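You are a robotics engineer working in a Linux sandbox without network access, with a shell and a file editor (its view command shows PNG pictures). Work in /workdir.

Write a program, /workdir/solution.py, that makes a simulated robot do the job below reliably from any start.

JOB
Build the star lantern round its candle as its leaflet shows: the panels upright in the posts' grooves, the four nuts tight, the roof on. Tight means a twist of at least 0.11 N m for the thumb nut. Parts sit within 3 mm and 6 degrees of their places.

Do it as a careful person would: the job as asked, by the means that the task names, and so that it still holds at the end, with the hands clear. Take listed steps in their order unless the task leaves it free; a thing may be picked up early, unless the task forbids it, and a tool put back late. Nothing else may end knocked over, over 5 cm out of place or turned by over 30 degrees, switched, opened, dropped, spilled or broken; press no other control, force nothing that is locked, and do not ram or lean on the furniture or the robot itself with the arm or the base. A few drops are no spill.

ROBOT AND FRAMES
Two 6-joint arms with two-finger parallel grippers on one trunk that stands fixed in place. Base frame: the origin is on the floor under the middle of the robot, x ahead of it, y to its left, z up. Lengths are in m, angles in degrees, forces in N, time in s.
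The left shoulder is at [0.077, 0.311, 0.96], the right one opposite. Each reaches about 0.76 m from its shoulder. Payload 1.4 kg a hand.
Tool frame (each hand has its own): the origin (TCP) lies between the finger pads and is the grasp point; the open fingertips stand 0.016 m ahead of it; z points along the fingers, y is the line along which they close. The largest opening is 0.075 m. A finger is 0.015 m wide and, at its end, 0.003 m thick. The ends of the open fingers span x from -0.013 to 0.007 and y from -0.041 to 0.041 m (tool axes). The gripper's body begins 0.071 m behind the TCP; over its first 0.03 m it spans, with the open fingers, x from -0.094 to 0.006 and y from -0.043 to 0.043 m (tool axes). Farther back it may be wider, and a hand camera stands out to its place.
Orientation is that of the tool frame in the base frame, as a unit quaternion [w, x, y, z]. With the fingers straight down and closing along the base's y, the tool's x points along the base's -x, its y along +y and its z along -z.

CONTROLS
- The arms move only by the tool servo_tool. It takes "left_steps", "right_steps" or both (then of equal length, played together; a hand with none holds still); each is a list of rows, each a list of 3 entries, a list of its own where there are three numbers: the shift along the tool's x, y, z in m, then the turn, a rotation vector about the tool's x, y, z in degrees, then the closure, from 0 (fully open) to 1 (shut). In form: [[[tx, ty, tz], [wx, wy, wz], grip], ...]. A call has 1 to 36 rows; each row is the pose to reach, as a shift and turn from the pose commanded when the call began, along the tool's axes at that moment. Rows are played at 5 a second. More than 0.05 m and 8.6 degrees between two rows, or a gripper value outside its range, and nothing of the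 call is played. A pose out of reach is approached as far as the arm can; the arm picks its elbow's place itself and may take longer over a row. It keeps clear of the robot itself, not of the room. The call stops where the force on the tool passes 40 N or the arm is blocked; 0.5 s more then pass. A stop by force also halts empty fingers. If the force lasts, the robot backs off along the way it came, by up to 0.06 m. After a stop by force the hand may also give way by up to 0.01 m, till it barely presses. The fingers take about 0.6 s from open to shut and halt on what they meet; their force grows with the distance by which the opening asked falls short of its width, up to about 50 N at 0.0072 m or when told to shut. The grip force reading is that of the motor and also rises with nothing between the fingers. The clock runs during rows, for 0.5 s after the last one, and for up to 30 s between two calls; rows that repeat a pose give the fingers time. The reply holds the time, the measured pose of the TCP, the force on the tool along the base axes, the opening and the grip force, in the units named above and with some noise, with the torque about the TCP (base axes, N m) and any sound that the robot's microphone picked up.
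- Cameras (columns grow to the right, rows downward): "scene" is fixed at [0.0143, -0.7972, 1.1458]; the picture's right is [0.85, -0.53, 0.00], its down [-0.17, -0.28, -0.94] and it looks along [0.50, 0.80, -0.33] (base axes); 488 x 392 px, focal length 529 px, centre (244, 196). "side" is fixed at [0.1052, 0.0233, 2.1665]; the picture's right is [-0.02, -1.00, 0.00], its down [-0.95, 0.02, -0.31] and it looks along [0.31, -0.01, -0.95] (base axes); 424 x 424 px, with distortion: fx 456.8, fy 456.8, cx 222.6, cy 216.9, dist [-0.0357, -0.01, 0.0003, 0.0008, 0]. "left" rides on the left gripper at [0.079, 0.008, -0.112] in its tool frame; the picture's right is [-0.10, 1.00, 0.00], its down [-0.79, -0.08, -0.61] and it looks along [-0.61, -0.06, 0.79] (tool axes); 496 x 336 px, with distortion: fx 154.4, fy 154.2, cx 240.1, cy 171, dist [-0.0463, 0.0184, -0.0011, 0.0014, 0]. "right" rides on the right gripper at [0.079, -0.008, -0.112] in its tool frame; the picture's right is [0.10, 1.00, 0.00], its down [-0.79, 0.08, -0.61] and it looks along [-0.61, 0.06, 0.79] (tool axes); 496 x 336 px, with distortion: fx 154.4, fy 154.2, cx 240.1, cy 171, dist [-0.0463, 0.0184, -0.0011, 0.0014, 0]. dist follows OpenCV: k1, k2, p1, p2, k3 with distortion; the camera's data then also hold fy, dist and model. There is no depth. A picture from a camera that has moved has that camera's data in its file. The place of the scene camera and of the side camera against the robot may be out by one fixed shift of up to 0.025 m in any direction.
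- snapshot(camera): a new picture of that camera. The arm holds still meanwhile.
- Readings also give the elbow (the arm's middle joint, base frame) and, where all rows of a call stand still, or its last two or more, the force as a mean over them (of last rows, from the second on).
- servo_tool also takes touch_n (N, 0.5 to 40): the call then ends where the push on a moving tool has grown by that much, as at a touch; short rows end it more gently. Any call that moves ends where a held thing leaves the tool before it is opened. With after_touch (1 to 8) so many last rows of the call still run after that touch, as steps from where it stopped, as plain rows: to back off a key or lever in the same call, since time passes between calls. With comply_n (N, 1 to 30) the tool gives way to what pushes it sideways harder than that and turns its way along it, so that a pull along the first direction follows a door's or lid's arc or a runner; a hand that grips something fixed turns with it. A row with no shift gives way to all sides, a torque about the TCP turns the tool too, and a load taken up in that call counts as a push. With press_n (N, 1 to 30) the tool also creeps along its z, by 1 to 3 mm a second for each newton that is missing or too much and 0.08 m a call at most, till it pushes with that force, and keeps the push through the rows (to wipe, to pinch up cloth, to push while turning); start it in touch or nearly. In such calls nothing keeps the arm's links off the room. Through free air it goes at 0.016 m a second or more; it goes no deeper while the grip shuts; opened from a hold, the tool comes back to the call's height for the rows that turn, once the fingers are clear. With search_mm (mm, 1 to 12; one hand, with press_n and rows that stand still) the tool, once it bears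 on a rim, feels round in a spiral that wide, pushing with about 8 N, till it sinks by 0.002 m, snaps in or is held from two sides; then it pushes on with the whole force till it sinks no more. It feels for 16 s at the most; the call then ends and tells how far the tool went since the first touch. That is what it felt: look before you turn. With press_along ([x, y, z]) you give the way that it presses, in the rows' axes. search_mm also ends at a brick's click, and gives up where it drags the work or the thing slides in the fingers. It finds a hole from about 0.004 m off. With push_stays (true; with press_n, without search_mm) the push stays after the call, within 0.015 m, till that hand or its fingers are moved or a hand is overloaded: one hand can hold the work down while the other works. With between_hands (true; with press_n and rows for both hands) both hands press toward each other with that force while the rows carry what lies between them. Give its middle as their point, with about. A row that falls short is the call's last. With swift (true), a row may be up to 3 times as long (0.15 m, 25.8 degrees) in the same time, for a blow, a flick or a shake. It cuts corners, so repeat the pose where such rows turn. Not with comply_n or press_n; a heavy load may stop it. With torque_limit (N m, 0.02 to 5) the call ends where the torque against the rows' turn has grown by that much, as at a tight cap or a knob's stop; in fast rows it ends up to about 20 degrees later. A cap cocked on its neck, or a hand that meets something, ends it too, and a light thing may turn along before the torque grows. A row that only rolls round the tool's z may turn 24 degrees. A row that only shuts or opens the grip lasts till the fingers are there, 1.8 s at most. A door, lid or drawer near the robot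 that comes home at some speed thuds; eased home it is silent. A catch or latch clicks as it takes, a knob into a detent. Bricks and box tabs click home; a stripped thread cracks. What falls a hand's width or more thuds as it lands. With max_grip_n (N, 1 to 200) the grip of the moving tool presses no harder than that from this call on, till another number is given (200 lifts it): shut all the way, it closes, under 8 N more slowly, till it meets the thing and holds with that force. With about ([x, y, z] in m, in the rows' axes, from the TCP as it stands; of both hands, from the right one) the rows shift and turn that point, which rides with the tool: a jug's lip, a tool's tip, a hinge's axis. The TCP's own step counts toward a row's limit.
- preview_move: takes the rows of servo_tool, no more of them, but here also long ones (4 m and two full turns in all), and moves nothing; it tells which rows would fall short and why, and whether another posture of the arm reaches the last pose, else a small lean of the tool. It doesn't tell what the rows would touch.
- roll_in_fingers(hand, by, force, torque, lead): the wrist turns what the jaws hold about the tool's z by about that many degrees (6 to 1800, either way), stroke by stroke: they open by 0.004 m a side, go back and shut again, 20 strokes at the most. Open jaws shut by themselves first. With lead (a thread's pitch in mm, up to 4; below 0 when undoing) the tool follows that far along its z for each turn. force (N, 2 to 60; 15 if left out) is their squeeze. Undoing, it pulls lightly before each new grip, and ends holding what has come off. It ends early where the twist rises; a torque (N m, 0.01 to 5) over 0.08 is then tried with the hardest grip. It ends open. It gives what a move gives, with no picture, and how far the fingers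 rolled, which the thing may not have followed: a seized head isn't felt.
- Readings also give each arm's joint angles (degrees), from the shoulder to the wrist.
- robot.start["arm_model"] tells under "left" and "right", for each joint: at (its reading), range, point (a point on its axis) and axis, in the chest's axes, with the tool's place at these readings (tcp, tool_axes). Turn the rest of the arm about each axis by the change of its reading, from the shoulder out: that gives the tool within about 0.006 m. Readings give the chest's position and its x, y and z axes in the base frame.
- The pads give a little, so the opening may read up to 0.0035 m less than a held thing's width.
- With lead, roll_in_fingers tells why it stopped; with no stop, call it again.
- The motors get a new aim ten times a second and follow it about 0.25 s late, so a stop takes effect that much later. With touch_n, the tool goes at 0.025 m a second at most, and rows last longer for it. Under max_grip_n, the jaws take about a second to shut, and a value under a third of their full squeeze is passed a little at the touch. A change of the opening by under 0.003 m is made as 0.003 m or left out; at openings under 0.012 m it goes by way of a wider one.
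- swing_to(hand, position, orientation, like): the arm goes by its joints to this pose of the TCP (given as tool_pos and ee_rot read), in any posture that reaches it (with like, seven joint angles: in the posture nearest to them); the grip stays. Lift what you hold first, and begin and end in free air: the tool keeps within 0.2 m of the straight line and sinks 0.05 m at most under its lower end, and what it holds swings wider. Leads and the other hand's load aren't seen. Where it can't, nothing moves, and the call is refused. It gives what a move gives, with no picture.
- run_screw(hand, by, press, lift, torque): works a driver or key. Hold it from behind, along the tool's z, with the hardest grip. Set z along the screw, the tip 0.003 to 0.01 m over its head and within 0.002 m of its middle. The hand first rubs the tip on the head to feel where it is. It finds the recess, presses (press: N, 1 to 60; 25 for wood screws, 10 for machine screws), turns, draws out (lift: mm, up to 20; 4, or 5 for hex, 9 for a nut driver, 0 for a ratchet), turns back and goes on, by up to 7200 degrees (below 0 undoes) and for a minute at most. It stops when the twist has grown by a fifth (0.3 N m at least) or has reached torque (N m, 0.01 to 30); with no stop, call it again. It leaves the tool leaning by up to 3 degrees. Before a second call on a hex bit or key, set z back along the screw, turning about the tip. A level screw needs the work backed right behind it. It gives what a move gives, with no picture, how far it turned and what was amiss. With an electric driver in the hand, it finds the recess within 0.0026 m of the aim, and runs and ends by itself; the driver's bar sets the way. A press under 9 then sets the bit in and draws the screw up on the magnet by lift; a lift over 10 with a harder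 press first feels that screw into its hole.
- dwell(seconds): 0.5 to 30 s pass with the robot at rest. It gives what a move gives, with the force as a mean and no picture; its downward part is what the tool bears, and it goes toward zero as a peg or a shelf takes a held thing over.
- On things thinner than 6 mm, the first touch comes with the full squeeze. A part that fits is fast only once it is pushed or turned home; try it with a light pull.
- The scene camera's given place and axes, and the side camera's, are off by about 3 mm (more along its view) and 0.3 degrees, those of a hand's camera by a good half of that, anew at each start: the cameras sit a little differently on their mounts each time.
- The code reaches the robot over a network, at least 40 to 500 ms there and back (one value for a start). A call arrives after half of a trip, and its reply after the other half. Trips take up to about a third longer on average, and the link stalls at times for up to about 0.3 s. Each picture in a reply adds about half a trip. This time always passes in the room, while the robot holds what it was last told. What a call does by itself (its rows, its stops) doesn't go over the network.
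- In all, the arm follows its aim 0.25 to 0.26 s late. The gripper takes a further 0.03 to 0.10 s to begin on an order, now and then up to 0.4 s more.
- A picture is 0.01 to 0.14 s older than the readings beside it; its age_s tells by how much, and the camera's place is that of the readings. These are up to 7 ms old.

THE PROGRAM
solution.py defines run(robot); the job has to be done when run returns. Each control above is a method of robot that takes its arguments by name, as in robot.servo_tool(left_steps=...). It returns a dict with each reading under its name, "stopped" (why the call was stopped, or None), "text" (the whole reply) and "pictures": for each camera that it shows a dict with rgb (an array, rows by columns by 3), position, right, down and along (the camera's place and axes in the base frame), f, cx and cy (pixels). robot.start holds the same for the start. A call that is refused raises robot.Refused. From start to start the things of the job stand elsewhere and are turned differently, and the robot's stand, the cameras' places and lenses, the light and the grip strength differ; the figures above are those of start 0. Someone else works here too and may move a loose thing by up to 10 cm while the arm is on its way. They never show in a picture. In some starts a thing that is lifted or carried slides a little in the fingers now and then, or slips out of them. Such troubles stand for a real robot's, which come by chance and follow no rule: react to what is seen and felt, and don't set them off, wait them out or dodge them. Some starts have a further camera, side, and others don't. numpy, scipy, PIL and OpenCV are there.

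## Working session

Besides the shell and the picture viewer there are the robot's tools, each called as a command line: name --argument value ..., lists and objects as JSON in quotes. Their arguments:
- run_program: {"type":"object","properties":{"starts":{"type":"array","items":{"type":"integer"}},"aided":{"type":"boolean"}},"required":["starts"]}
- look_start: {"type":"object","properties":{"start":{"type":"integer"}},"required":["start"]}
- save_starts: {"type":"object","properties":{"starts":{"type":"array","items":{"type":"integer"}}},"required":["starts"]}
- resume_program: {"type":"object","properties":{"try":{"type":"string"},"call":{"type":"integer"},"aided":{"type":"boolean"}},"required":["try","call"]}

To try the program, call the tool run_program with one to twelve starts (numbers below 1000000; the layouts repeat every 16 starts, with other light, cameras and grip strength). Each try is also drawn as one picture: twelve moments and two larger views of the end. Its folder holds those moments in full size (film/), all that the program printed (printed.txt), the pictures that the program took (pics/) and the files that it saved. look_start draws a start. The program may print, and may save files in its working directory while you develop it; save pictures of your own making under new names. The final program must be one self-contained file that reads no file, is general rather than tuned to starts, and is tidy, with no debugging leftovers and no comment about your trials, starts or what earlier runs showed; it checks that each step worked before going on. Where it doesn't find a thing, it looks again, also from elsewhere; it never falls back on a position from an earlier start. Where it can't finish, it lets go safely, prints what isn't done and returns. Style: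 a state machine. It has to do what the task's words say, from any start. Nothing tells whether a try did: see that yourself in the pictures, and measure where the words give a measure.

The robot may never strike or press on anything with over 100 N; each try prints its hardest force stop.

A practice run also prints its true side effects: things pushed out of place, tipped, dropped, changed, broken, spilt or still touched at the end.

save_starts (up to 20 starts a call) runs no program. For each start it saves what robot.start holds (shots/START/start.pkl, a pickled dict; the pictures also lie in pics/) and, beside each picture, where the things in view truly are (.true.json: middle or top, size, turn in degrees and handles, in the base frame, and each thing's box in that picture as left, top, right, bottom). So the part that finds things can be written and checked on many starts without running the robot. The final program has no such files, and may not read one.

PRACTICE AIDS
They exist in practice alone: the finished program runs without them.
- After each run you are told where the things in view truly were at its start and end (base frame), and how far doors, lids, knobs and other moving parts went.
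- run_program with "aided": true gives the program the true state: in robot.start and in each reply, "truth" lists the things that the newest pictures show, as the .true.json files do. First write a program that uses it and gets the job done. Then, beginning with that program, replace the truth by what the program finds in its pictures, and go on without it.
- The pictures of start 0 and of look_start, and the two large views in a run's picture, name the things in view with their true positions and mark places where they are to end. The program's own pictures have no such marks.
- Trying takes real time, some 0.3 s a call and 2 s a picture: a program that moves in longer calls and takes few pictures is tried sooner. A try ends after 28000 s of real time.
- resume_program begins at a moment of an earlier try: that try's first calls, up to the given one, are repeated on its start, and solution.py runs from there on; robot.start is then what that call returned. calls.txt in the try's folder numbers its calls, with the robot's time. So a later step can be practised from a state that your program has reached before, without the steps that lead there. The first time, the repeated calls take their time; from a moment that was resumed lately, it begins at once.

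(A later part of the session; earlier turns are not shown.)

```bash
cd /workdir && grep -v guess runs/013_start25/out.txt | cut -c1-150 | awk '/^#/ && !/(plan|choose|inspect)/ || /move#/ || /Trouble/ {print}' | cut -c1-150
```

```text
#349 t=906 r=0 carry panel
#351 t=920 r=25 insert panel
   move#355 [1.0] [1.4 -1.6 83.8] aim[1.2 -1.4 -1.3] F[0 -1 1]
   move#358 [1.0] [-1.0 0.1 84.1] aim[-0.6 -0.1 -1.0] F[-0 -0 -1]
   move#361 [0.0] [0.2 0.3 76.1] aim[0.4 0.3 0.5] F[0 1 -0]
   move#362 [0.6] [0.1 -0.3 42.0] aim[0.1 -0.1 0.8] F[1 -1 0]
   move#363 [0.6] [-0.0 -0.4 8.4] aim[0.2 -0.3 1.3] F[1 0 0]
   move#364 [0.6] [0.0 -0.7 0.6] aim[-0.0 -0.4 3.1] F[-2 1 2]
#366 t=948 r=130 release panel
#377 t=974 r=172 take panel left seat=2 at[562 258 795] tilt1 yaw91 tool 6/6 slant4 open16
#386 t=997 r=225 carry panel
#387 t=1004 r=242 insert panel
   move#391 [1.0] [-1.2 -0.7 83.4] aim[-0.8 -0.8 -1.6] F[-3 0 -1]
   move#394 [0.0] [-0.3 -0.3 84.0] aim[-0.2 -0.0 -1.0] F[1 -1 0]
   move#397 [1.0] [-1.2 -0.3 83.2] aim[-0.8 -0.3 -1.8] F[-1 1 -1]
   move#400 [0.0] [0.3 -0.4 85.1] aim[0.4 -0.2 -0.0] F[0 0 1]
   move#403 [0.0] [-0.5 -0.4 74.2] aim[-0.2 -0.2 -1.0] F[1 -1 1]
   move#404 [0.6] [0.6 -1.4 42.5] aim[0.3 -1.3 1.5] F[-1 1 -0]
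   move#405 [0.6] [0.1 -0.4 9.3] aim[0.2 -0.4 2.3] F[1 -1 0]
   move#406 [0.6] [-0.6 -0.4 0.4] aim[-0.5 -0.1 2.9] F[-1 0 1]
#408 t=1043 r=394 release panel
#418 t=1063 r=445 take panel left seat=0 at[605 257 794] tilt2 yaw92 tool 15/12 slant12 open16
#429 t=1090 r=567 carry panel
#430 t=1098 r=587 insert panel
   move#434 [1.0] [-1.3 0.3 86.5] aim[-1.3 0.5 1.5] F[-3 3 -2]
   move#437 [1.0] [0.0 -1.2 86.9] aim[-0.2 -0.8 1.8] F[-6 5 -2]
   move#440 [1.0] [-0.5 0.1 85.6] aim[-0.5 0.2 0.6] F[-2 2 -1]
   move#443 [0.0] [2.2 -2.0 81.4] aim[1.2 -1.0 6.8] F[-0 -0 2]
   move#444 [] [0.1 -0.5 85.4] aim[-0.1 -0.1 1.0] F[2 -1 -0]
   move#445 [0.8] [-0.2 0.0 76.0] aim[-0.3 0.2 1.0] F[-2 1 -1]
   move#446 [0.6] [0.2 -0.7 43.4] aim[0.0 -0.4 2.4] F[0 -0 0]
   move#447 [0.6] [0.5 -0.7 10.7] aim[0.3 -0.7 3.6] F[5 -3 0]
   move#448 [0.6] [1.2 -0.3 0.5] aim[0.6 -0.1 3.0] F[2 -1 1]
#450 t=1139 r=779 release panel
#460 t=1161 r=834 take panel left seat=1 at[647 255 794] tilt2 yaw92 tool 19/6 slant20 open16
#475 t=1196 r=1003 carry panel
#476 t=1202 r=1025 insert panel
   move#480 [1.0] [1.1 -7.8 112.8] aim[-2.1 -4.6 27.5] F[-3 1 -2]
   move#483 [1.0] [1.4 -3.8 99.8] aim[-0.1 -1.8 14.8] F[-2 1 -0]
   move#486 [1.0] [1.3 -4.0 95.6] aim[0.0 -2.6 10.5] F[1 -1 0]
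   move#489 [1.0] [-0.1 -2.1 90.1] aim[-0.6 -1.3 5.0] F[1 0 0]
   move#492 [1.0] [0.1 -2.3 89.9] aim[-0.1 -1.3 4.9] F[-1 0 0]
   move#495 [0.0] [0.1 -2.7 75.4] aim[-0.2 -1.6 4.5] F[-1 0 -0]
   move#496 [0.6] [3.3 -3.1 48.7] aim[2.3 -2.3 7.8] F[-0 0 0]
   move#497 [] [-0.3 -1.5 52.1] aim[0.1 -1.0 0.4] F[0 0 -1]
   move#498 [1.2] [0.2 -2.2 44.0] aim[-0.1 -1.4 2.9] F[-1 1 -0]
   move#499 [0.6] [3.1 -2.4 14.8] aim[2.0 -1.5 7.8] F[-2 1 1]
   move#500 [] [-1.1 -1.1 18.2] aim[-1.0 -0.6 0.4] F[1 0 -1]
   move#501 [1.2] [0.6 -1.8 9.8] aim[0.7 -1.1 2.8] F[-4 1 -1]
   move#502 [0.6] [1.6 -2.1 3.4] aim[1.2 -1.3 5.8] F[0 0 1]
   move#503 [] [-0.2 -2.0 7.5] aim[0.1 -1.5 1.1] F[-2 2 -1]
   move#504 [1.2] [1.4 -2.2 2.5] aim[1.2 -1.6 5.0] F[-1 0 -1]
   move#505 [] [-0.2 -1.1 5.0] aim[0.3 -0.8 -0.6] F[0 0 -2]
   move#506 [2.0] [1.9 -2.2 1.9] aim[1.6 -1.4 4.4] F[-2 -0 0]
    raise Trouble(f"the {thing.kind} does not go in")
<run_path>.Trouble: the panel does not go in
```

View /workdir/runs/013_start25/film.png

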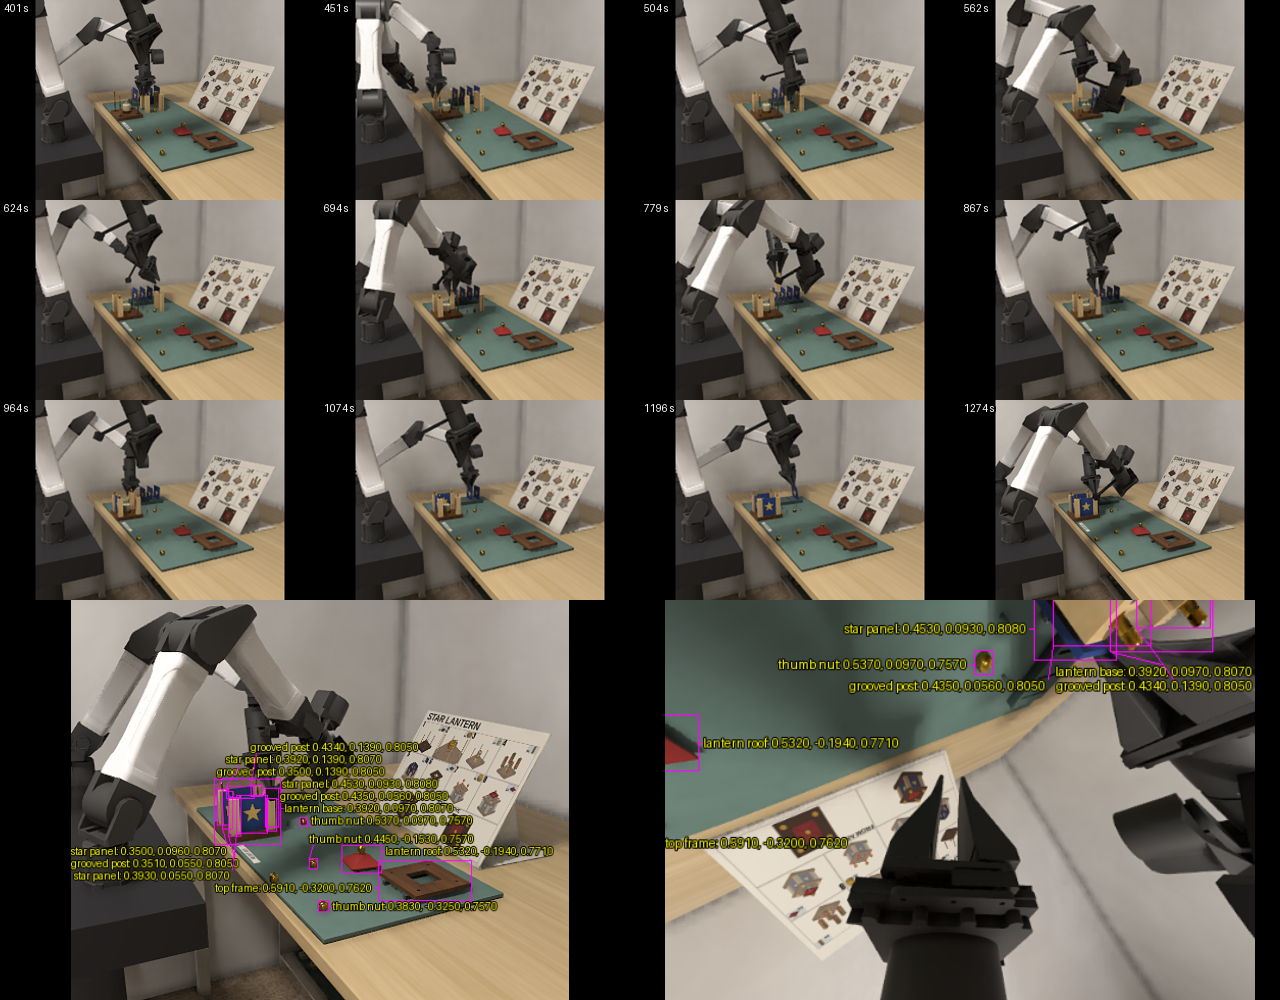

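```bash
cd /workdir && export OMP_NUM_THREADS=1 OPENBLAS_NUM_THREADS=1
grep -A14 -E '^#(418|460) ' runs/013_start25/out.txt | cut -c1-140 | grep -v move; ls -la --time-style=full-iso runs/013_start25/{solution.py,s0349.pkl,out.txt,film.png} | cut -c30-; python tools/sh.py 013_start25 3 0 0.9 454r 456r 463r 465r 475 478
```

```text
#418 t=1063 r=445 plan panel
#418 t=1063 r=445 take panel left seat=0 at[605 257 794] tilt2 yaw92 tool 15/12 slant12 open16
   look#421 l grasp[0.6 -0.5 -48.1 -0.2 -0.1 -0.3]
   look#423 l grasp[0.6 1.4 -1.1 -0.2 -0.1 -0.2]
   look#429 l goal[200.9 206.4 27.5 8.0 -7.4 -87.6] in[-3.2 -0.1 2.8 0.2 -1.2 -0.0] gap3.3
#429 t=1090 r=567 carry panel
#430 t=1098 r=587 insert panel
   look#433 lr goal[-1.4 -0.5 113.0 -0.4 -0.6 -0.1] in[-2.7 -0.1 2.3 0.2 -1.7 0.0] gap3.3
   look#436 lr goal[-1.4 -0.1 86.5 -0.1 0.0 -0.2] in[-2.7 -0.2 2.3 0.2 -1.7 0.1] gap3.3
   look#439 lr goal[-0.2 -1.3 87.2 -0.2 -0.1 -0.2] in[-2.6 -0.2 2.3 0.3 -1.7 0.1] gap3.3
   look#442 lr goal[-0.6 -0.1 85.7 -0.1 0.1 -0.0] in[-2.6 -0.2 2.3 0.3 -1.6 0.1] gap3.3
--
#460 t=1161 r=833 plan panel
#460 t=1161 r=834 take panel left seat=1 at[647 255 794] tilt2 yaw92 tool 19/6 slant20 open16
   look#463 l grasp[-2.1 -1.3 -48.6 0.3 -0.1 -0.2]
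   look#465 l grasp[-0.5 1.6 1.9 -0.3 0.0 -0.3]
   look#467 l grasp[0.0 1.1 2.3 -0.1 -0.0 -0.1]
   look#469 l grasp[0.7 -1.0 -0.8 0.1 -0.0 -0.2]
   look#475 l goal[197.8 163.9 -10.2 0.1 -13.6 0.7] in[0.9 0.2 4.9 -0.2 1.0 -0.0] gap4.2
#475 t=1196 r=1003 carry panel
#476 t=1202 r=1025 insert panel
   look#479 lr goal[-2.9 2.0 137.7 5.3 -2.0 0.1] in[-10.4 0.3 3.3 -0.1 -7.0 -0.3] gap3.3
   look#482 lr goal[-0.5 -10.2 112.8 -2.2 -1.9 -0.4] in[-10.6 0.3 3.3 -0.1 -7.1 -0.3] gap3.3
   look#485 lr goal[-0.6 -7.2 100.0 -1.5 -0.9 -0.3] in[-10.6 0.3 3.2 -0.0 -7.2 -0.4] gap3.3
   look#488 lr goal[0.3 -5.9 95.7 -1.1 -0.6 -0.2] in[-10.7 0.3 3.1 -0.0 -7.2 -0.4] gap3.3
459 1970-01-01 00:00:00.000000000 +0000 runs/013_start25/film.png
811 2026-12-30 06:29:58.859869990 +0000 runs/013_start25/out.txt
275 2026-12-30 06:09:33.158770850 +0000 runs/013_start25/s0349.pkl
927 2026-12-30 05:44:06.850505158 +0000 runs/013_start25/solution.pyTraceback (most recent call last):
  File "/workdir/tools/sh.py", line 23, in <module>
    _,v,things,cur,state=L[n];im=cv2.resize(v.rgb,None,fx=sc,fy=sc,interpolation=cv2.INTER_CUBIC if sc>1 else cv2.INTER_AREA)
                         ~^^^
KeyError: 456
```

View /workdir/o.png

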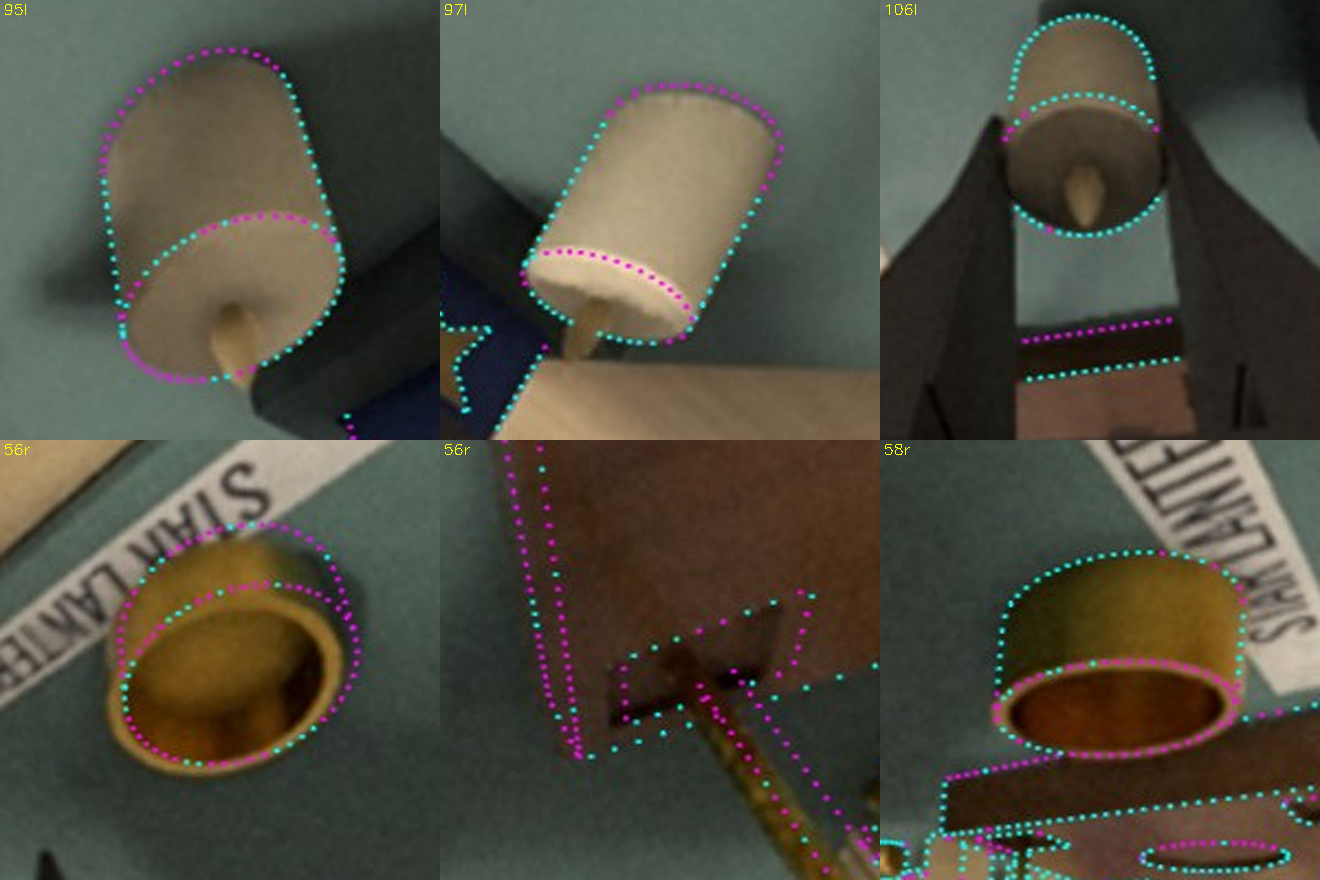

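```bash
cd /workdir; ls -la . src exp tools runs; wc -l src/*.py
```

```text
.:
total 1312
drwxr-xr-x 11 agent agent    4096 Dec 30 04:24 .
drwxr-xr-x 22 root  root     4096 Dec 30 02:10 ..
drwxr-xr-x  2 agent agent    4096 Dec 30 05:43 __pycache__
drwxr-xr-x  2 agent agent    4096 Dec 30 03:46 exp
-rwxr-xr-x  1 agent agent     132 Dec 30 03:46 mk.sh
-rw-r--r--  1 agent agent 1184531 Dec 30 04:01 o.png
drwxr-xr-x  2 agent agent    4096 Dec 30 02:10 pics
-rw-r--r--  1 agent agent      16 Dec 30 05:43 resume.txt
drwxr-xr-x 31 agent agent    4096 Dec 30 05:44 runs
drwxr-xr-x 18 agent agent    4096 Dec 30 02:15 shots
-rw-r--r--  1 agent agent   95927 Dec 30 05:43 solution.py
drwxr-xr-x  2 agent agent    4096 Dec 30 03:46 src
drwxr-xr-x  3 agent agent    4096 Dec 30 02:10 start0
drwxr-xr-x  2 agent agent    4096 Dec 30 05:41 tools
drwxr-xr-x  2 agent agent    4096 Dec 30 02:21 view

exp:
total 700
drwxr-xr-x  2 agent agent   4096 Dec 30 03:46 .
drwxr-xr-x 11 agent agent   4096 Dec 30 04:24 ..
-rw-r--r--  1 agent agent  18577 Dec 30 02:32 ba0.pkl
-rw-r--r--  1 agent agent   3628 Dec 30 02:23 base0.py
-rw-r--r--  1 agent agent   3151 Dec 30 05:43 dev.py
-rw-r--r--  1 agent agent   1513 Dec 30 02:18 e1.py
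-rw-r--r--  1 agent agent   1828 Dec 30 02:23 e2.py
-rw-r--r--  1 agent agent   3008 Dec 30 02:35 e3.py
-rw-r--r--  1 agent agent   2357 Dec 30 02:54 e4.py
-rw-r--r--  1 agent agent   2876 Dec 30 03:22 e5.py
-rw-r--r--  1 agent agent   1582 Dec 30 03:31 e6.py
-rw-r--r--  1 agent agent 641629 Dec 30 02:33 err0.pkl
-rw-r--r--  1 agent agent   1260 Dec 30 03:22 pk.py
-rw-r--r--  1 agent agent    117 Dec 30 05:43 r1.py
-rw-r--r--  1 agent agent    637 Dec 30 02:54 tap.py

runs:
total 124
drwxr-xr-x 31 agent agent 4096 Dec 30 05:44 .
drwxr-xr-x 11 agent agent 4096 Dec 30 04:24 ..
drwxr-xr-x  3 agent agent 4096 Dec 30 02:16 002_start2
drwxr-xr-x  4 agent agent 4096 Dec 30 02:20 003_start2
drwxr-xr-x  4 agent agent 4096 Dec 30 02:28 004_start18
drwxr-xr-x  4 agent agent 4096 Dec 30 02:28 004_start2
drwxr-xr-x  4 agent agent 4096 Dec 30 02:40 005_start18
drwxr-xr-x  4 agent agent 4096 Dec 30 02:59 006_start16
drwxr-xr-x  4 agent agent 4096 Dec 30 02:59 006_start17
drwxr-xr-x  4 agent agent 4096 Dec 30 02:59 006_start19
drwxr-xr-x  4 agent agent 4096 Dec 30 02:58 006_start20
drwxr-xr-x  4 agent agent 4096 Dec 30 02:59 006_start21
drwxr-xr-x  4 agent agent 4096 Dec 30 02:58 006_start22
drwxr-xr-x  4 agent agent 4096 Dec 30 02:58 006_start23
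drwxr-xr-x  4 agent agent 4096 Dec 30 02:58 006_start24
drwxr-xr-x  4 agent agent 4096 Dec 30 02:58 006_start25
drwxr-xr-x  4 agent agent 4096 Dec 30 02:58 006_start26
drwxr-xr-x  4 agent agent 4096 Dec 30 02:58 006_start27
drwxr-xr-x  4 agent agent 4096 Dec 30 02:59 006_start34
drwxr-xr-x  4 agent agent 4096 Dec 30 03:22 007_start16
drwxr-xr-x  4 agent agent 4096 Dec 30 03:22 007_start19
drwxr-xr-x  4 agent agent 4096 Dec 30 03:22 007_start27
drwxr-xr-x  4 agent agent 4096 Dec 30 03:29 008_start19
drwxr-xr-x  4 agent agent 4096 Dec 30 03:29 008_start27
drwxr-xr-x  4 agent agent 4096 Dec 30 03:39 009_start19
drwxr-xr-x  4 agent agent 4096 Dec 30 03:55 010_start16
drwxr-xr-x  4 agent agent 4096 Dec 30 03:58 010_start25
drwxr-xr-x  4 agent agent 4096 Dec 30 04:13 011_start16
drwxr-xr-x  4 agent agent 4096 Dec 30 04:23 011_start25
drwxr-xr-x  4 agent agent 4096 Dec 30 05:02 012_start25
drwxr-xr-x  4 agent agent 4096 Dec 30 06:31 013_start25

src:
total 116
drwxr-xr-x  2 agent agent  4096 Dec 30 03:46 .
drwxr-xr-x 11 agent agent  4096 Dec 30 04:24 ..
-rw-r--r--  1 agent agent  2328 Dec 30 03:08 a_geo.py
-rw-r--r--  1 agent agent 12076 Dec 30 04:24 b_shapes.py
-rw-r--r--  1 agent agent  6632 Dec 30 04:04 c_arm.py
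-rw-r--r--  1 agent agent 11871 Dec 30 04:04 d_view.py
-rw-r--r--  1 agent agent  8381 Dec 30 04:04 e_world.py
-rw-r--r--  1 agent agent 10804 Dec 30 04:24 f_find.py
-rw-r--r--  1 agent agent  7220 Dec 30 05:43 g_space.py
-rw-r--r--  1 agent agent 13307 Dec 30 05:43 h_plan.py
-rw-r--r--  1 agent agent  5261 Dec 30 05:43 i_rig.py
-rw-r--r--  1 agent agent 12882 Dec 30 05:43 j_job.py

tools:
total 156
drwxr-xr-x  2 agent agent 4096 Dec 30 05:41 .
drwxr-xr-x 11 agent agent 4096 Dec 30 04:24 ..
-rw-r--r--  1 agent agent 1131 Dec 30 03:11 b1.py
-rw-r--r--  1 agent agent 3139 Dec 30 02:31 ba0.py
-rw-r--r--  1 agent agent   84 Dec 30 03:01 c0.py
-rw-r--r--  1 agent agent 1754 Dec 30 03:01 c1.py
-rw-r--r--  1 agent agent 2203 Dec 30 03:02 c2.py
-rw-r--r--  1 agent agent  646 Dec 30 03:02 c3.py
-rw-r--r--  1 agent agent  952 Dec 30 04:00 d1.py
-rw-r--r--  1 agent agent 2338 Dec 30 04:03 d2.py
-rw-r--r--  1 agent agent  559 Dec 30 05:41 d3.py
-rw-r--r--  1 agent agent  666 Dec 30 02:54 dry.py
-rw-r--r--  1 agent agent  445 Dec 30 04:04 ed.py
-rw-r--r--  1 agent agent 1342 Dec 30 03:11 f1.py
-rw-r--r--  1 agent agent  494 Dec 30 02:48 g1.py
-rw-r--r--  1 agent agent 2856 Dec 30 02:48 g2.py
-rw-r--r--  1 agent agent 1021 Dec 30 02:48 g3.py
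-rw-r--r--  1 agent agent 2335 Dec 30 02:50 g4.py
-rw-r--r--  1 agent agent  530 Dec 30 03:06 k1.py
-rw-r--r--  1 agent agent  719 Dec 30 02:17 kin0.py
-rw-r--r--  1 agent agent  881 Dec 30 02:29 ld.py
-rw-r--r--  1 agent agent 1614 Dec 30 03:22 lib.py
-rw-r--r--  1 agent agent  814 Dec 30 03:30 m1.py
-rw-r--r--  1 agent agent  693 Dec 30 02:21 mont.py
-rw-r--r--  1 agent agent 2238 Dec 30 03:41 p1.py
-rw-r--r--  1 agent agent 2316 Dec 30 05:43 sh.py
-rw-r--r--  1 agent agent  405 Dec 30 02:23 t1.py
-rw-r--r--  1 agent agent  277 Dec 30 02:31 t2.py
-rw-r--r--  1 agent agent 1455 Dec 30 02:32 t3.py
-rw-r--r--  1 agent agent 2408 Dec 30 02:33 t4.py
-rw-r--r--  1 agent agent  430 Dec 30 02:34 t5.py
-rw-r--r--  1 agent agent 1098 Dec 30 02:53 t6.py
-rw-r--r--  1 agent agent  685 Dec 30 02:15 tr.py
-rw-r--r--  1 agent agent  919 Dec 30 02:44 tr2.py
-rw-r--r--  1 agent agent 9980 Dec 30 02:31 v0.py
-rw-r--r--  1 agent agent  594 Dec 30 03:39 z1.py
-rw-r--r--  1 agent agent  558 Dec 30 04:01 zm.py
  101 src/a_geo.py
  280 src/b_shapes.py
  145 src/c_arm.py
  221 src/d_view.py
  191 src/e_world.py
  196 src/f_find.py
  130 src/g_space.py
  241 src/h_plan.py
  109 src/i_rig.py
  269 src/j_job.py
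 1883 total
```

```bash
cd /workdir; cat src/j_job.py src/i_rig.py
```

```text
# ---------------------------------------------------------------- the job

STEPS = ("cup", "candle", "post", "panel", "frame", "nut", "roof")
FINDING = ("panel", "roof", "base", "frame", "post", "candle", "cup", "nut")
SQUEEZE = {"base": 200, "cup": 15, "candle": 15, "post": 25, "panel": 25, "frame": 40, "nut": 15, "roof": 20}
SLIP = np.r_[np.array([1, 0.05, 1]) * MM, np.array([0.1, 2, 0.05]) * DEG]

# The right arm's first looks: a point on the mat in mm, the tool's tilt, side lean and roll, the camera's height.
FIRST_LOOKS = ((-130, -110, 0, 0, 0, 0.97), (-120, -330, -5, 0, 0, 0.96), (-20, -330, 15, 0, 80, 0.97),
               (40, -260, 20, 0, 0, 0.96), (-20, -200, 15, 0, -80, 0.96), (40, -40, 20, 0, 0, 0.96),
               (-60, -20, 10, 15, 50, 0.95), (-100, -200, 10, -15, -40, 0.95))


def landmarks(shape, T):
    return apply(T, shape.tips[::max(len(shape.tips) // 8, 1)])


class Job:
    """The state machine. Each state is a method that returns the name of the next one."""

    def __init__(self, robot):
        self.world = World(robot.start)
        self.rig = Rig(robot, self.world)
        self.site = self.thing = self.move = None

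    # ---- helpers

    def park(self, arm):
        if not self.rig.travel(arm, PARKED - np.r_[arm.side * 5 * DEG, np.zeros(5)]):
            raise Trouble(f"the {arm.name} arm finds no way back")

    def reach(self, arm, T, later=()):
        """Takes an arm to a pose. The other one gives way, also for the poses that come later."""
        other, qs = self.world.other(arm), [self.rig.posture(arm, each) for each in (T, *later)]
        near = any(gap_between(*body, *part, 0.04) < 0.04 for q in qs for body in arm.bodies(q) for part in other.bodies())
        if near or not self.rig.travel(arm, qs[0]):
            self.park(other)
            if not self.rig.travel(arm, qs[0]):
                raise Trouble("there is no free way")

    def gaze(self, arm, points, before=(), busy=(), distance=0.16):
        """Turns an arm's camera to the points, and tells whether it could."""
        qs = itertools.islice(viewpoints(self.world, arm, points, before, busy, distance), 5)
        return any(self.rig.travel(arm, q) for q in qs)

    def nearest_arm(self, point):
        return min(self.world.arms, key=lambda arm: norm(arm.shoulder[:3, 3] - point))

    def confirm(self, thing, views):
        _, edges, tones = merit(views, thing.shape, thing.T, self.world.screens(thing))
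        if edges + tones < 0.6:
            raise Trouble(f"the {thing.kind} is not where it was")

    # ---- states

    def survey(self):
        """Looks over the mat with both hands, learns the arms' errors, and finds the parts."""
        world, rig, pictures = self.world, self.rig, self.rig.robot.start["pictures"]
        views = [world.view(pictures[arm.name], arm) for arm in world.arms]
        fixed = [View(picture) for name, picture in pictures.items() if name not in HANDS]
        world.put(world.mat, find_mat(views + fixed), MAT_DOUBT)
        self.park(world.arms[0])
        for arm in world.arms[::-1]:
            for x, y, tilt, side, roll, height in FIRST_LOOKS:
                point = apply(world.mat.T, np.array([x, -arm.side * y, 0]) * MM)
                heading = np.arctan2(*(point - arm.shoulder[:3, 3])[1::-1])
                for more in range(0, 40, 5):
                    R = (rot_z(heading) @ rot_y(np.pi - (tilt + more) * DEG)
                         @ rot_x(-arm.side * side * DEG) @ rot_z(-arm.side * roll * DEG))
                    ray, mount = R @ [-0.3, 0, 0.95], R @ arm.mount[:3, 3]
                    q = arm.solve(pose(point - (point[2] - mount[2] - height) / ray[2] * ray - mount, R))
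                    if not np.isnan(q[0]) and Space(world, arm).gap(q, 0.03) > 0.029 and rig.travel(arm, q):
                        views.append(rig.snap(arm))
                        break
            self.park(arm)
        world.fit_mounts(views)
        world.calibrate([views], 40)
        world.calibrate([[view] for view in views], 4)
        finder = Finder(world, views[2:])
        for kind in FINDING:
            finder.find(kind, (-0.212, -0.56), (0.18, 0.56))
        world.calibrate([[view] for view in views], 4)
        return "choose"

    def choose(self):
        """Picks the next part: first what it takes to get the base within reach, then by the leaflet."""
        world = self.world
        if self.site is None:
            self.site, self.in_the_way = work_spots(world)[0]
        if self.in_the_way:
            self.thing = self.in_the_way[0]
        elif not world.parts("cup")[0].seat == 0 and norm((world.base.T - self.site.T)[:2, 3]) > 0.012:
            self.thing = world.base
        else:
            kind = next((kind for kind in STEPS if sum(thing.seat is not None for thing in world.parts(kind)) < World.KIT.count(kind)), None)
            if kind is None:
                return "finish"
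            loose = [thing for thing in world.parts(kind) if thing.seat is None]
            self.thing = min(loose, key=lambda thing: norm(thing.middle - world.arms[0].shoulder[:3, 3]))
        return "inspect"

    def inspect(self):
        """Looks at the part from two sides, and settles how it lies."""
        world, thing, views = self.world, self.thing, []
        arm = self.nearest_arm(thing.middle)
        self.park(world.other(arm))
        for _ in range(2):
            if self.gaze(arm, landmarks(thing.shape, thing.T), [view.eye for view in views], distance=0.14):
                views += self.rig.look(arm)
        if thing.kind in ("post", "cup", "nut"):
            middle = apply(thing.local, thing.shape.centre)[:2]
            thing.local = None
            Finder(world, views).find(thing.kind, middle - 0.02, middle + 0.02, 0.7)
            if not thing.known:
                raise Trouble("lost")
        return "plan"

    def plan(self):
        world, thing = self.world, self.thing
        if thing is world.base:
            choices = [[Goal(world.mat, self.site.local @ pose(R=rot_z(k * np.pi / 2))) for k in range(4)]]
        else:
            choices = [] if thing in self.in_the_way else [seats(world, thing.kind)]
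            choices += [rests(world, thing, rest, self.site.local) for rest, _ in RESTS[thing.kind]]
        for goals in choices:
            self.move = plan_move(world, thing, goals)[1] if goals else None
            if self.move:
                return "take"
        raise Trouble(f"no way to move the {thing.kind}")

    def take(self):
        world, rig, move = self.world, self.rig, self.move
        arm, thing = move.arm, move.thing
        T = thing.T @ move.taken
        rig.fingers(arm, move.opening)
        self.reach(arm, shifted(T, -T[:3, 2] * BACK), [T])
        self.confirm(thing, rig.look(arm))
        for _ in range(3):
            rig.line(arm, thing.T @ move.taken, GENTLE)
            rig.look(arm)
            miss = (inv(thing.T @ move.taken) @ arm.tool())[:3, 3]
            if (np.abs(miss) < np.array([1.5, 1.5, 1.5]) * MM).all():
                break
        rig.grip(arm, SQUEEZE[thing.kind])
        if abs(arm.width - move.width) > 4 * MM:
            raise Trouble(f"the {thing.kind} is not in the fingers")
        world.hand_over(thing, arm)
        pinch = apply(thing.local, apply(move.held, move.pinch))
        turn = rot_log(move.held[:3, :3].T @ thing.local[:3, :3].T) * [1, 0, 1]
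        thing.local = pose(pinch * [1, 0, 1], rot_exp(turn)) @ shifted(thing.local, -pinch)
        world.forget(thing.states, np.zeros(6))
        world.loosen(thing, np.r_[np.array([1, 0.3, 1]) * MM, np.array([0.3, 3, 0.2]) * DEG], pinch)
        lifted = shifted(arm.tool(), UP * move.lift)
        rig.line(arm, shifted(lifted, 4 * MM * UP), step=4 * MM)
        for _ in range(3):
            rig.line(arm, lifted, UPRIGHT)
            rig.weigh(arm, 0.8)
            if arm.tool()[2, 3] > lifted[2, 3] - 3 * MM:
                break
        rig.look(arm)
        return "carry"

    def holding(self, high):
        """The tool's pose that has the part by so much over its goal."""
        return shifted(self.move.goal.T, UP * high) @ inv(self.move.thing.local)

    def carry(self):
        move = self.move
        self.reach(move.arm, self.holding(move.rise), [self.holding(0)])
        return "put" if move.goal.seat is None else "insert"

    def put(self):
        rig, move = self.rig, self.move
        rig.look(move.arm)
        rig.line(move.arm, self.holding(-1 * MM), GENTLE, 3 * MM)
        return "release"

    def align(self, high, eyes, tolerance):
        """Steers the part to a height over its seat, by sight."""
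        rig, move, shake = self.rig, self.move, FULL
        arm = move.arm
        for attempt in range(5):
            T = self.holding(high)
            if shake is UPRIGHT:
                q = np.where(UPRIGHT > 0, rig.posture(arm, T), rig.commanded(arm))
                T = arm.tool(q + arm.errors[PLAY] * LASTING)
            rig.line(arm, T, shake)
            rig.weigh(arm, 1 / (attempt + 2))
            rig.look(*eyes)
            miss = offset(shifted(move.goal.T, UP * high), move.thing.T)
            ahead, aside = (rot_z(-arm.q[0]) @ miss[:3])[:2]
            shake = UPRIGHT if abs(aside) < 0.8 * tolerance and norm(miss[3:]) < 0.8 * DEG else FULL
            if shake is UPRIGHT and np.hypot(ahead, aside) < tolerance * (1 + attempt / 4):
                return

    def observers(self):
        """Brings the free hand's camera to the mouth of the seat. Returns the arms that see it."""
        move, other = self.move, self.world.other(self.move.arm)
        entry, foot = SEATING[move.thing.kind][1], move.thing.shape.tips[move.thing.shape.tips[:, 2] < 2 * MM]
        points = apply(shifted(move.goal.T, UP * (entry + 4 * MM)), foot[::max(len(foot) // 6, 1)])
        busy = [body for high in (entry + 4 * MM, 0, move.rise)
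                for body in move.arm.bodies(self.rig.posture(move.arm, self.holding(high)))]
        own = (self.holding(entry) @ move.arm.eye())[:3, 3]
        return [move.arm] + [other] * self.gaze(other, points, [own], busy, 0.14)

    def insert(self):
        world, rig, move = self.world, self.rig, self.move
        arm, thing, eyes = move.arm, move.thing, self.observers()
        entry = SEATING[thing.kind][1]
        world.loosen(thing, SLIP, move.pinch)
        rig.look(*eyes)
        if move.rise > entry + 30 * MM:
            rig.line(arm, self.holding(entry + 20 * MM), step=7 * MM)
            rig.look(*eyes)
        self.align(entry + 4 * MM, eyes, 0.6 * MM if thing.kind in ("panel", "nut") else 0.9 * MM)
        seated, level = self.holding(0), arm.tool()[2, 3] - (thing.T - move.goal.T)[2, 3]

        def sink(low, radii, slack):
            for radius in radii:
                high = arm.tool()[2, 3] - level
                if radius is None:
                    rig.line(arm, shifted(seated, UP * low), GENTLE, 4 * MM, fade=low < 0)
                elif radius == 0:
                    rig.line(arm, shifted(rig.aimed(arm), UP * (low - high)), UPRIGHT)
                else:
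                    if high - (rig.aimed(arm) - seated)[2, 3] > 2 * MM:
                        rig.line(arm, shifted(seated, UP * (high + 3 * MM)))
                    rig.stir(arm, shifted(seated, UP * max(low, high - 9 * MM)), radius * MM)
                if arm.tool()[2, 3] - level < max(low, 0) + slack:
                    return
            raise Trouble(f"the {thing.kind} does not go in")

        if entry > 6 * MM:
            sink(entry - 6 * MM, (0, 0.8, 1.2, 1.6, 2.2) if thing.kind == "panel" else (1.0, 1.5, 2.2), 3.3 * MM)
            for low in np.linspace(entry - 6 * MM, 7 * MM, int(max(entry - 14 * MM, 0) / 0.035 + 1.99))[1:]:
                sink(low, (None, 1.2), 7 * MM)
        sink(-2.5 * MM, (1.2, 1.6, 2.2, 1.6) if thing.kind in ("post", "cup", "nut") else (None, 1.2, 2.0), 1.5 * MM)
        world.loosen(world.base, spread(1, 1, 0, 0))
        world.loosen(thing, SLIP, move.pinch)
        rig.look(*eyes)
        return "screw" if thing.kind == "nut" else "release"

    def release(self):
        world, rig, move = self.world, self.rig, self.move
        arm, thing = move.arm, move.thing
        world.hand_over(thing, move.goal.carrier)
        arm.droop = np.zeros(6)
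        rig.play(arm, [arm.q])
        rig.fingers(arm, move.parting)
        thing.seat = move.goal.seat
        world.loosen(thing, spread(1, 2, 1, 2))
        if thing in self.in_the_way:
            self.in_the_way.remove(thing)
        rig.line(arm, shifted(rig.aimed(arm), move.retreat), step=7 * MM)
        rig.look(*world.arms)
        return "choose"

    def finish(self):
        for arm in self.world.arms:
            self.park(arm)
        return None


def run(robot):
    job, state = Job(robot), "survey"
    while state:
        state = getattr(job, state)()


# ---------------------------------------------------------------- moving and looking

# A fading shake of the joints frees them of their friction, so that they come to rest on their aim.
SHAKE = np.array([0.5, 0.6, -0.6, 0.5, 0.3, 0.45]) * DEG
FADE = np.r_[np.linspace(1.4, 0.3, 14), 0]
FULL, GENTLE, UPRIGHT, STILL = np.array([[1] * 6, [0.55, 0.8, 0.8, 0.8, 0.7, 0.8], [0, 0.8, 0.8, 0.8, 0, 0], [0] * 6])
LASTING = np.array([0, 1, 1, 1, 1, 1])


class Rig:
    """The robot's controls, in terms of true poses. It keeps the world up to date."""

    def __init__(self, robot, world):
        self.robot, self.world = robot, world

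    def note(self, reply):
        for arm in self.world.arms:
            arm.read(reply)
        return reply

    def play(self, arm, qs, **options):
        """Commands the postures one by one, allowing for the droop under a load. A stop raises Trouble."""
        for first in range(0, len(qs), 36):
            aims = [link_frames(arm.shoulder, q + arm.droop)[-1] for q in qs[first:first + 36]]
            steps = [inv(arm.aim) @ T for T in aims]
            rows = [[D[:3, 3].tolist(), (rot_log(D[:3, :3]) / DEG).tolist(), arm.closure] for D in steps]
            reply = self.note(self.robot.servo_tool(**{arm.name + "_steps": rows}, **options))
            short = reply["stopped"] or any("reach" in key for key in reply)
            arm.aim = read_pose(reply, arm.name) if short else aims[-1]
            if short:
                raise Trouble(f"the {arm.name} arm stopped: {reply['stopped']}")

    @staticmethod
    def commanded(arm):
        return joint_angles(arm.shoulder, arm.aim) - arm.droop

    def aimed(self, arm):
        """The true pose that the tool is told to take."""
        return arm.tool(self.commanded(arm) + arm.errors[PLAY] * LASTING)

    @staticmethod
    def posture(arm, T):
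        q = joint_angles(nudged(arm.shoulder, arm.errors[SHOULDER]), T, arm.errors[LINKS])
        if np.isnan(q).any():
            raise Trouble("out of reach")
        return q - arm.bends(q) - arm.errors[PLAY] * LASTING

    @staticmethod
    def glide(arm, a, b):
        """Postures from one to another that start and end softly."""
        poses = [link_frames(arm.shoulder, q)[-1] for q in np.linspace(a, b, 9)]
        steps = np.array([offset(A, B) for A, B in zip(poses, poses[1:])])
        longest = max(np.linalg.norm(steps[:, :3], axis=1).max() / 0.045, np.linalg.norm(steps[:, 3:], axis=1).max() / 0.14)
        u = np.linspace(0, 1, int(12 * longest * (1.3 if arm.width else 1)) + 3)[1:, None]
        return list(a + u * u * (3 - 2 * u) * (b - a))

    def travel(self, arm, q):
        """Takes a free way to a posture, and tells whether there was one."""
        if swept(q, self.commanded(arm)) < MM:
            return True
        way = Space(self.world, arm).route(arm.q, q)
        if way is not None:
            self.world.moved(arm)
            self.play(arm, [row for a, b in zip([self.commanded(arm)] + way, way) for row in self.glide(arm, a, b) + [b]])
        return way is not None

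    def line(self, arm, T, shake=STILL, step=5 * MM, fade=True):
        """Goes straight to a pose, shaking the joints by the given shares on the way and at its end."""
        now = self.aimed(arm)
        d = offset(now, T)
        count = int(max(norm(d[:3]), 0.1 * norm(d[3:])) / step) + 1
        qs = [self.posture(arm, nudged(now, d * k / count)) for k in range(1, count + 1)]
        sizes = np.r_[np.ones(max(count - 4, 0)), FADE] if fade and shake.any() else np.r_[np.ones(count), 0]
        qs += qs[-1:] * (len(sizes) - count)
        self.world.moved(arm, np.exp(-swept(qs[-1], arm.q) / 0.15) * np.r_[0.95 * (shake is UPRIGHT), [0.97] * 5])
        self.play(arm, qs + np.outer(sizes * (-1) ** np.arange(len(sizes)), shake * SHAKE))

    def stir(self, arm, T, radius, rows=26):
        """Comes down to a pose in small circles and twists, so that a part finds its way into an opening."""
        now, k = self.aimed(arm), np.arange(1, rows + 1)[:, None]
        size = np.minimum(np.minimum(k / 3, (rows - k) / 6), 1)
        circles = size * radius * np.c_[np.cos(k * 0.9), np.sin(k * 0.9), np.zeros((rows, 3)), 22 * np.sin(k * 0.62)]
        way = np.minimum(k / (rows - 6), 1) * offset(now, T)
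        qs = [self.posture(arm, nudged(now, d)) for d in way + circles]
        self.world.moved(arm, 0.97 * LASTING)
        self.play(arm, qs + 0.8 * size * (-1) ** k * GENTLE * SHAKE)

    def weigh(self, arm, trust):
        """Takes a share of what the joints fall short after a shake in free air as their droop."""
        arm.droop = arm.droop + trust * (self.commanded(arm) - arm.q) * [0, 1, 1, 1, 1, 0]

    def fingers(self, arm, opening):
        arm.closure, arm.width = 1 - opening / 0.075, 0.0
        self.play(arm, [self.commanded(arm)])

    def grip(self, arm, force):
        arm.closure = 1.0
        self.play(arm, [self.commanded(arm)] * 2, max_grip_n=force)
        arm.width = max(arm.opening, 0.1 * MM)

    def snap(self, arm):
        return self.world.view(self.robot.snapshot(camera=arm.name)["pictures"][arm.name], arm)

    def look(self, *arms):
        views = [self.snap(arm) for arm in arms]
        self.world.observe(views)
        return views
```

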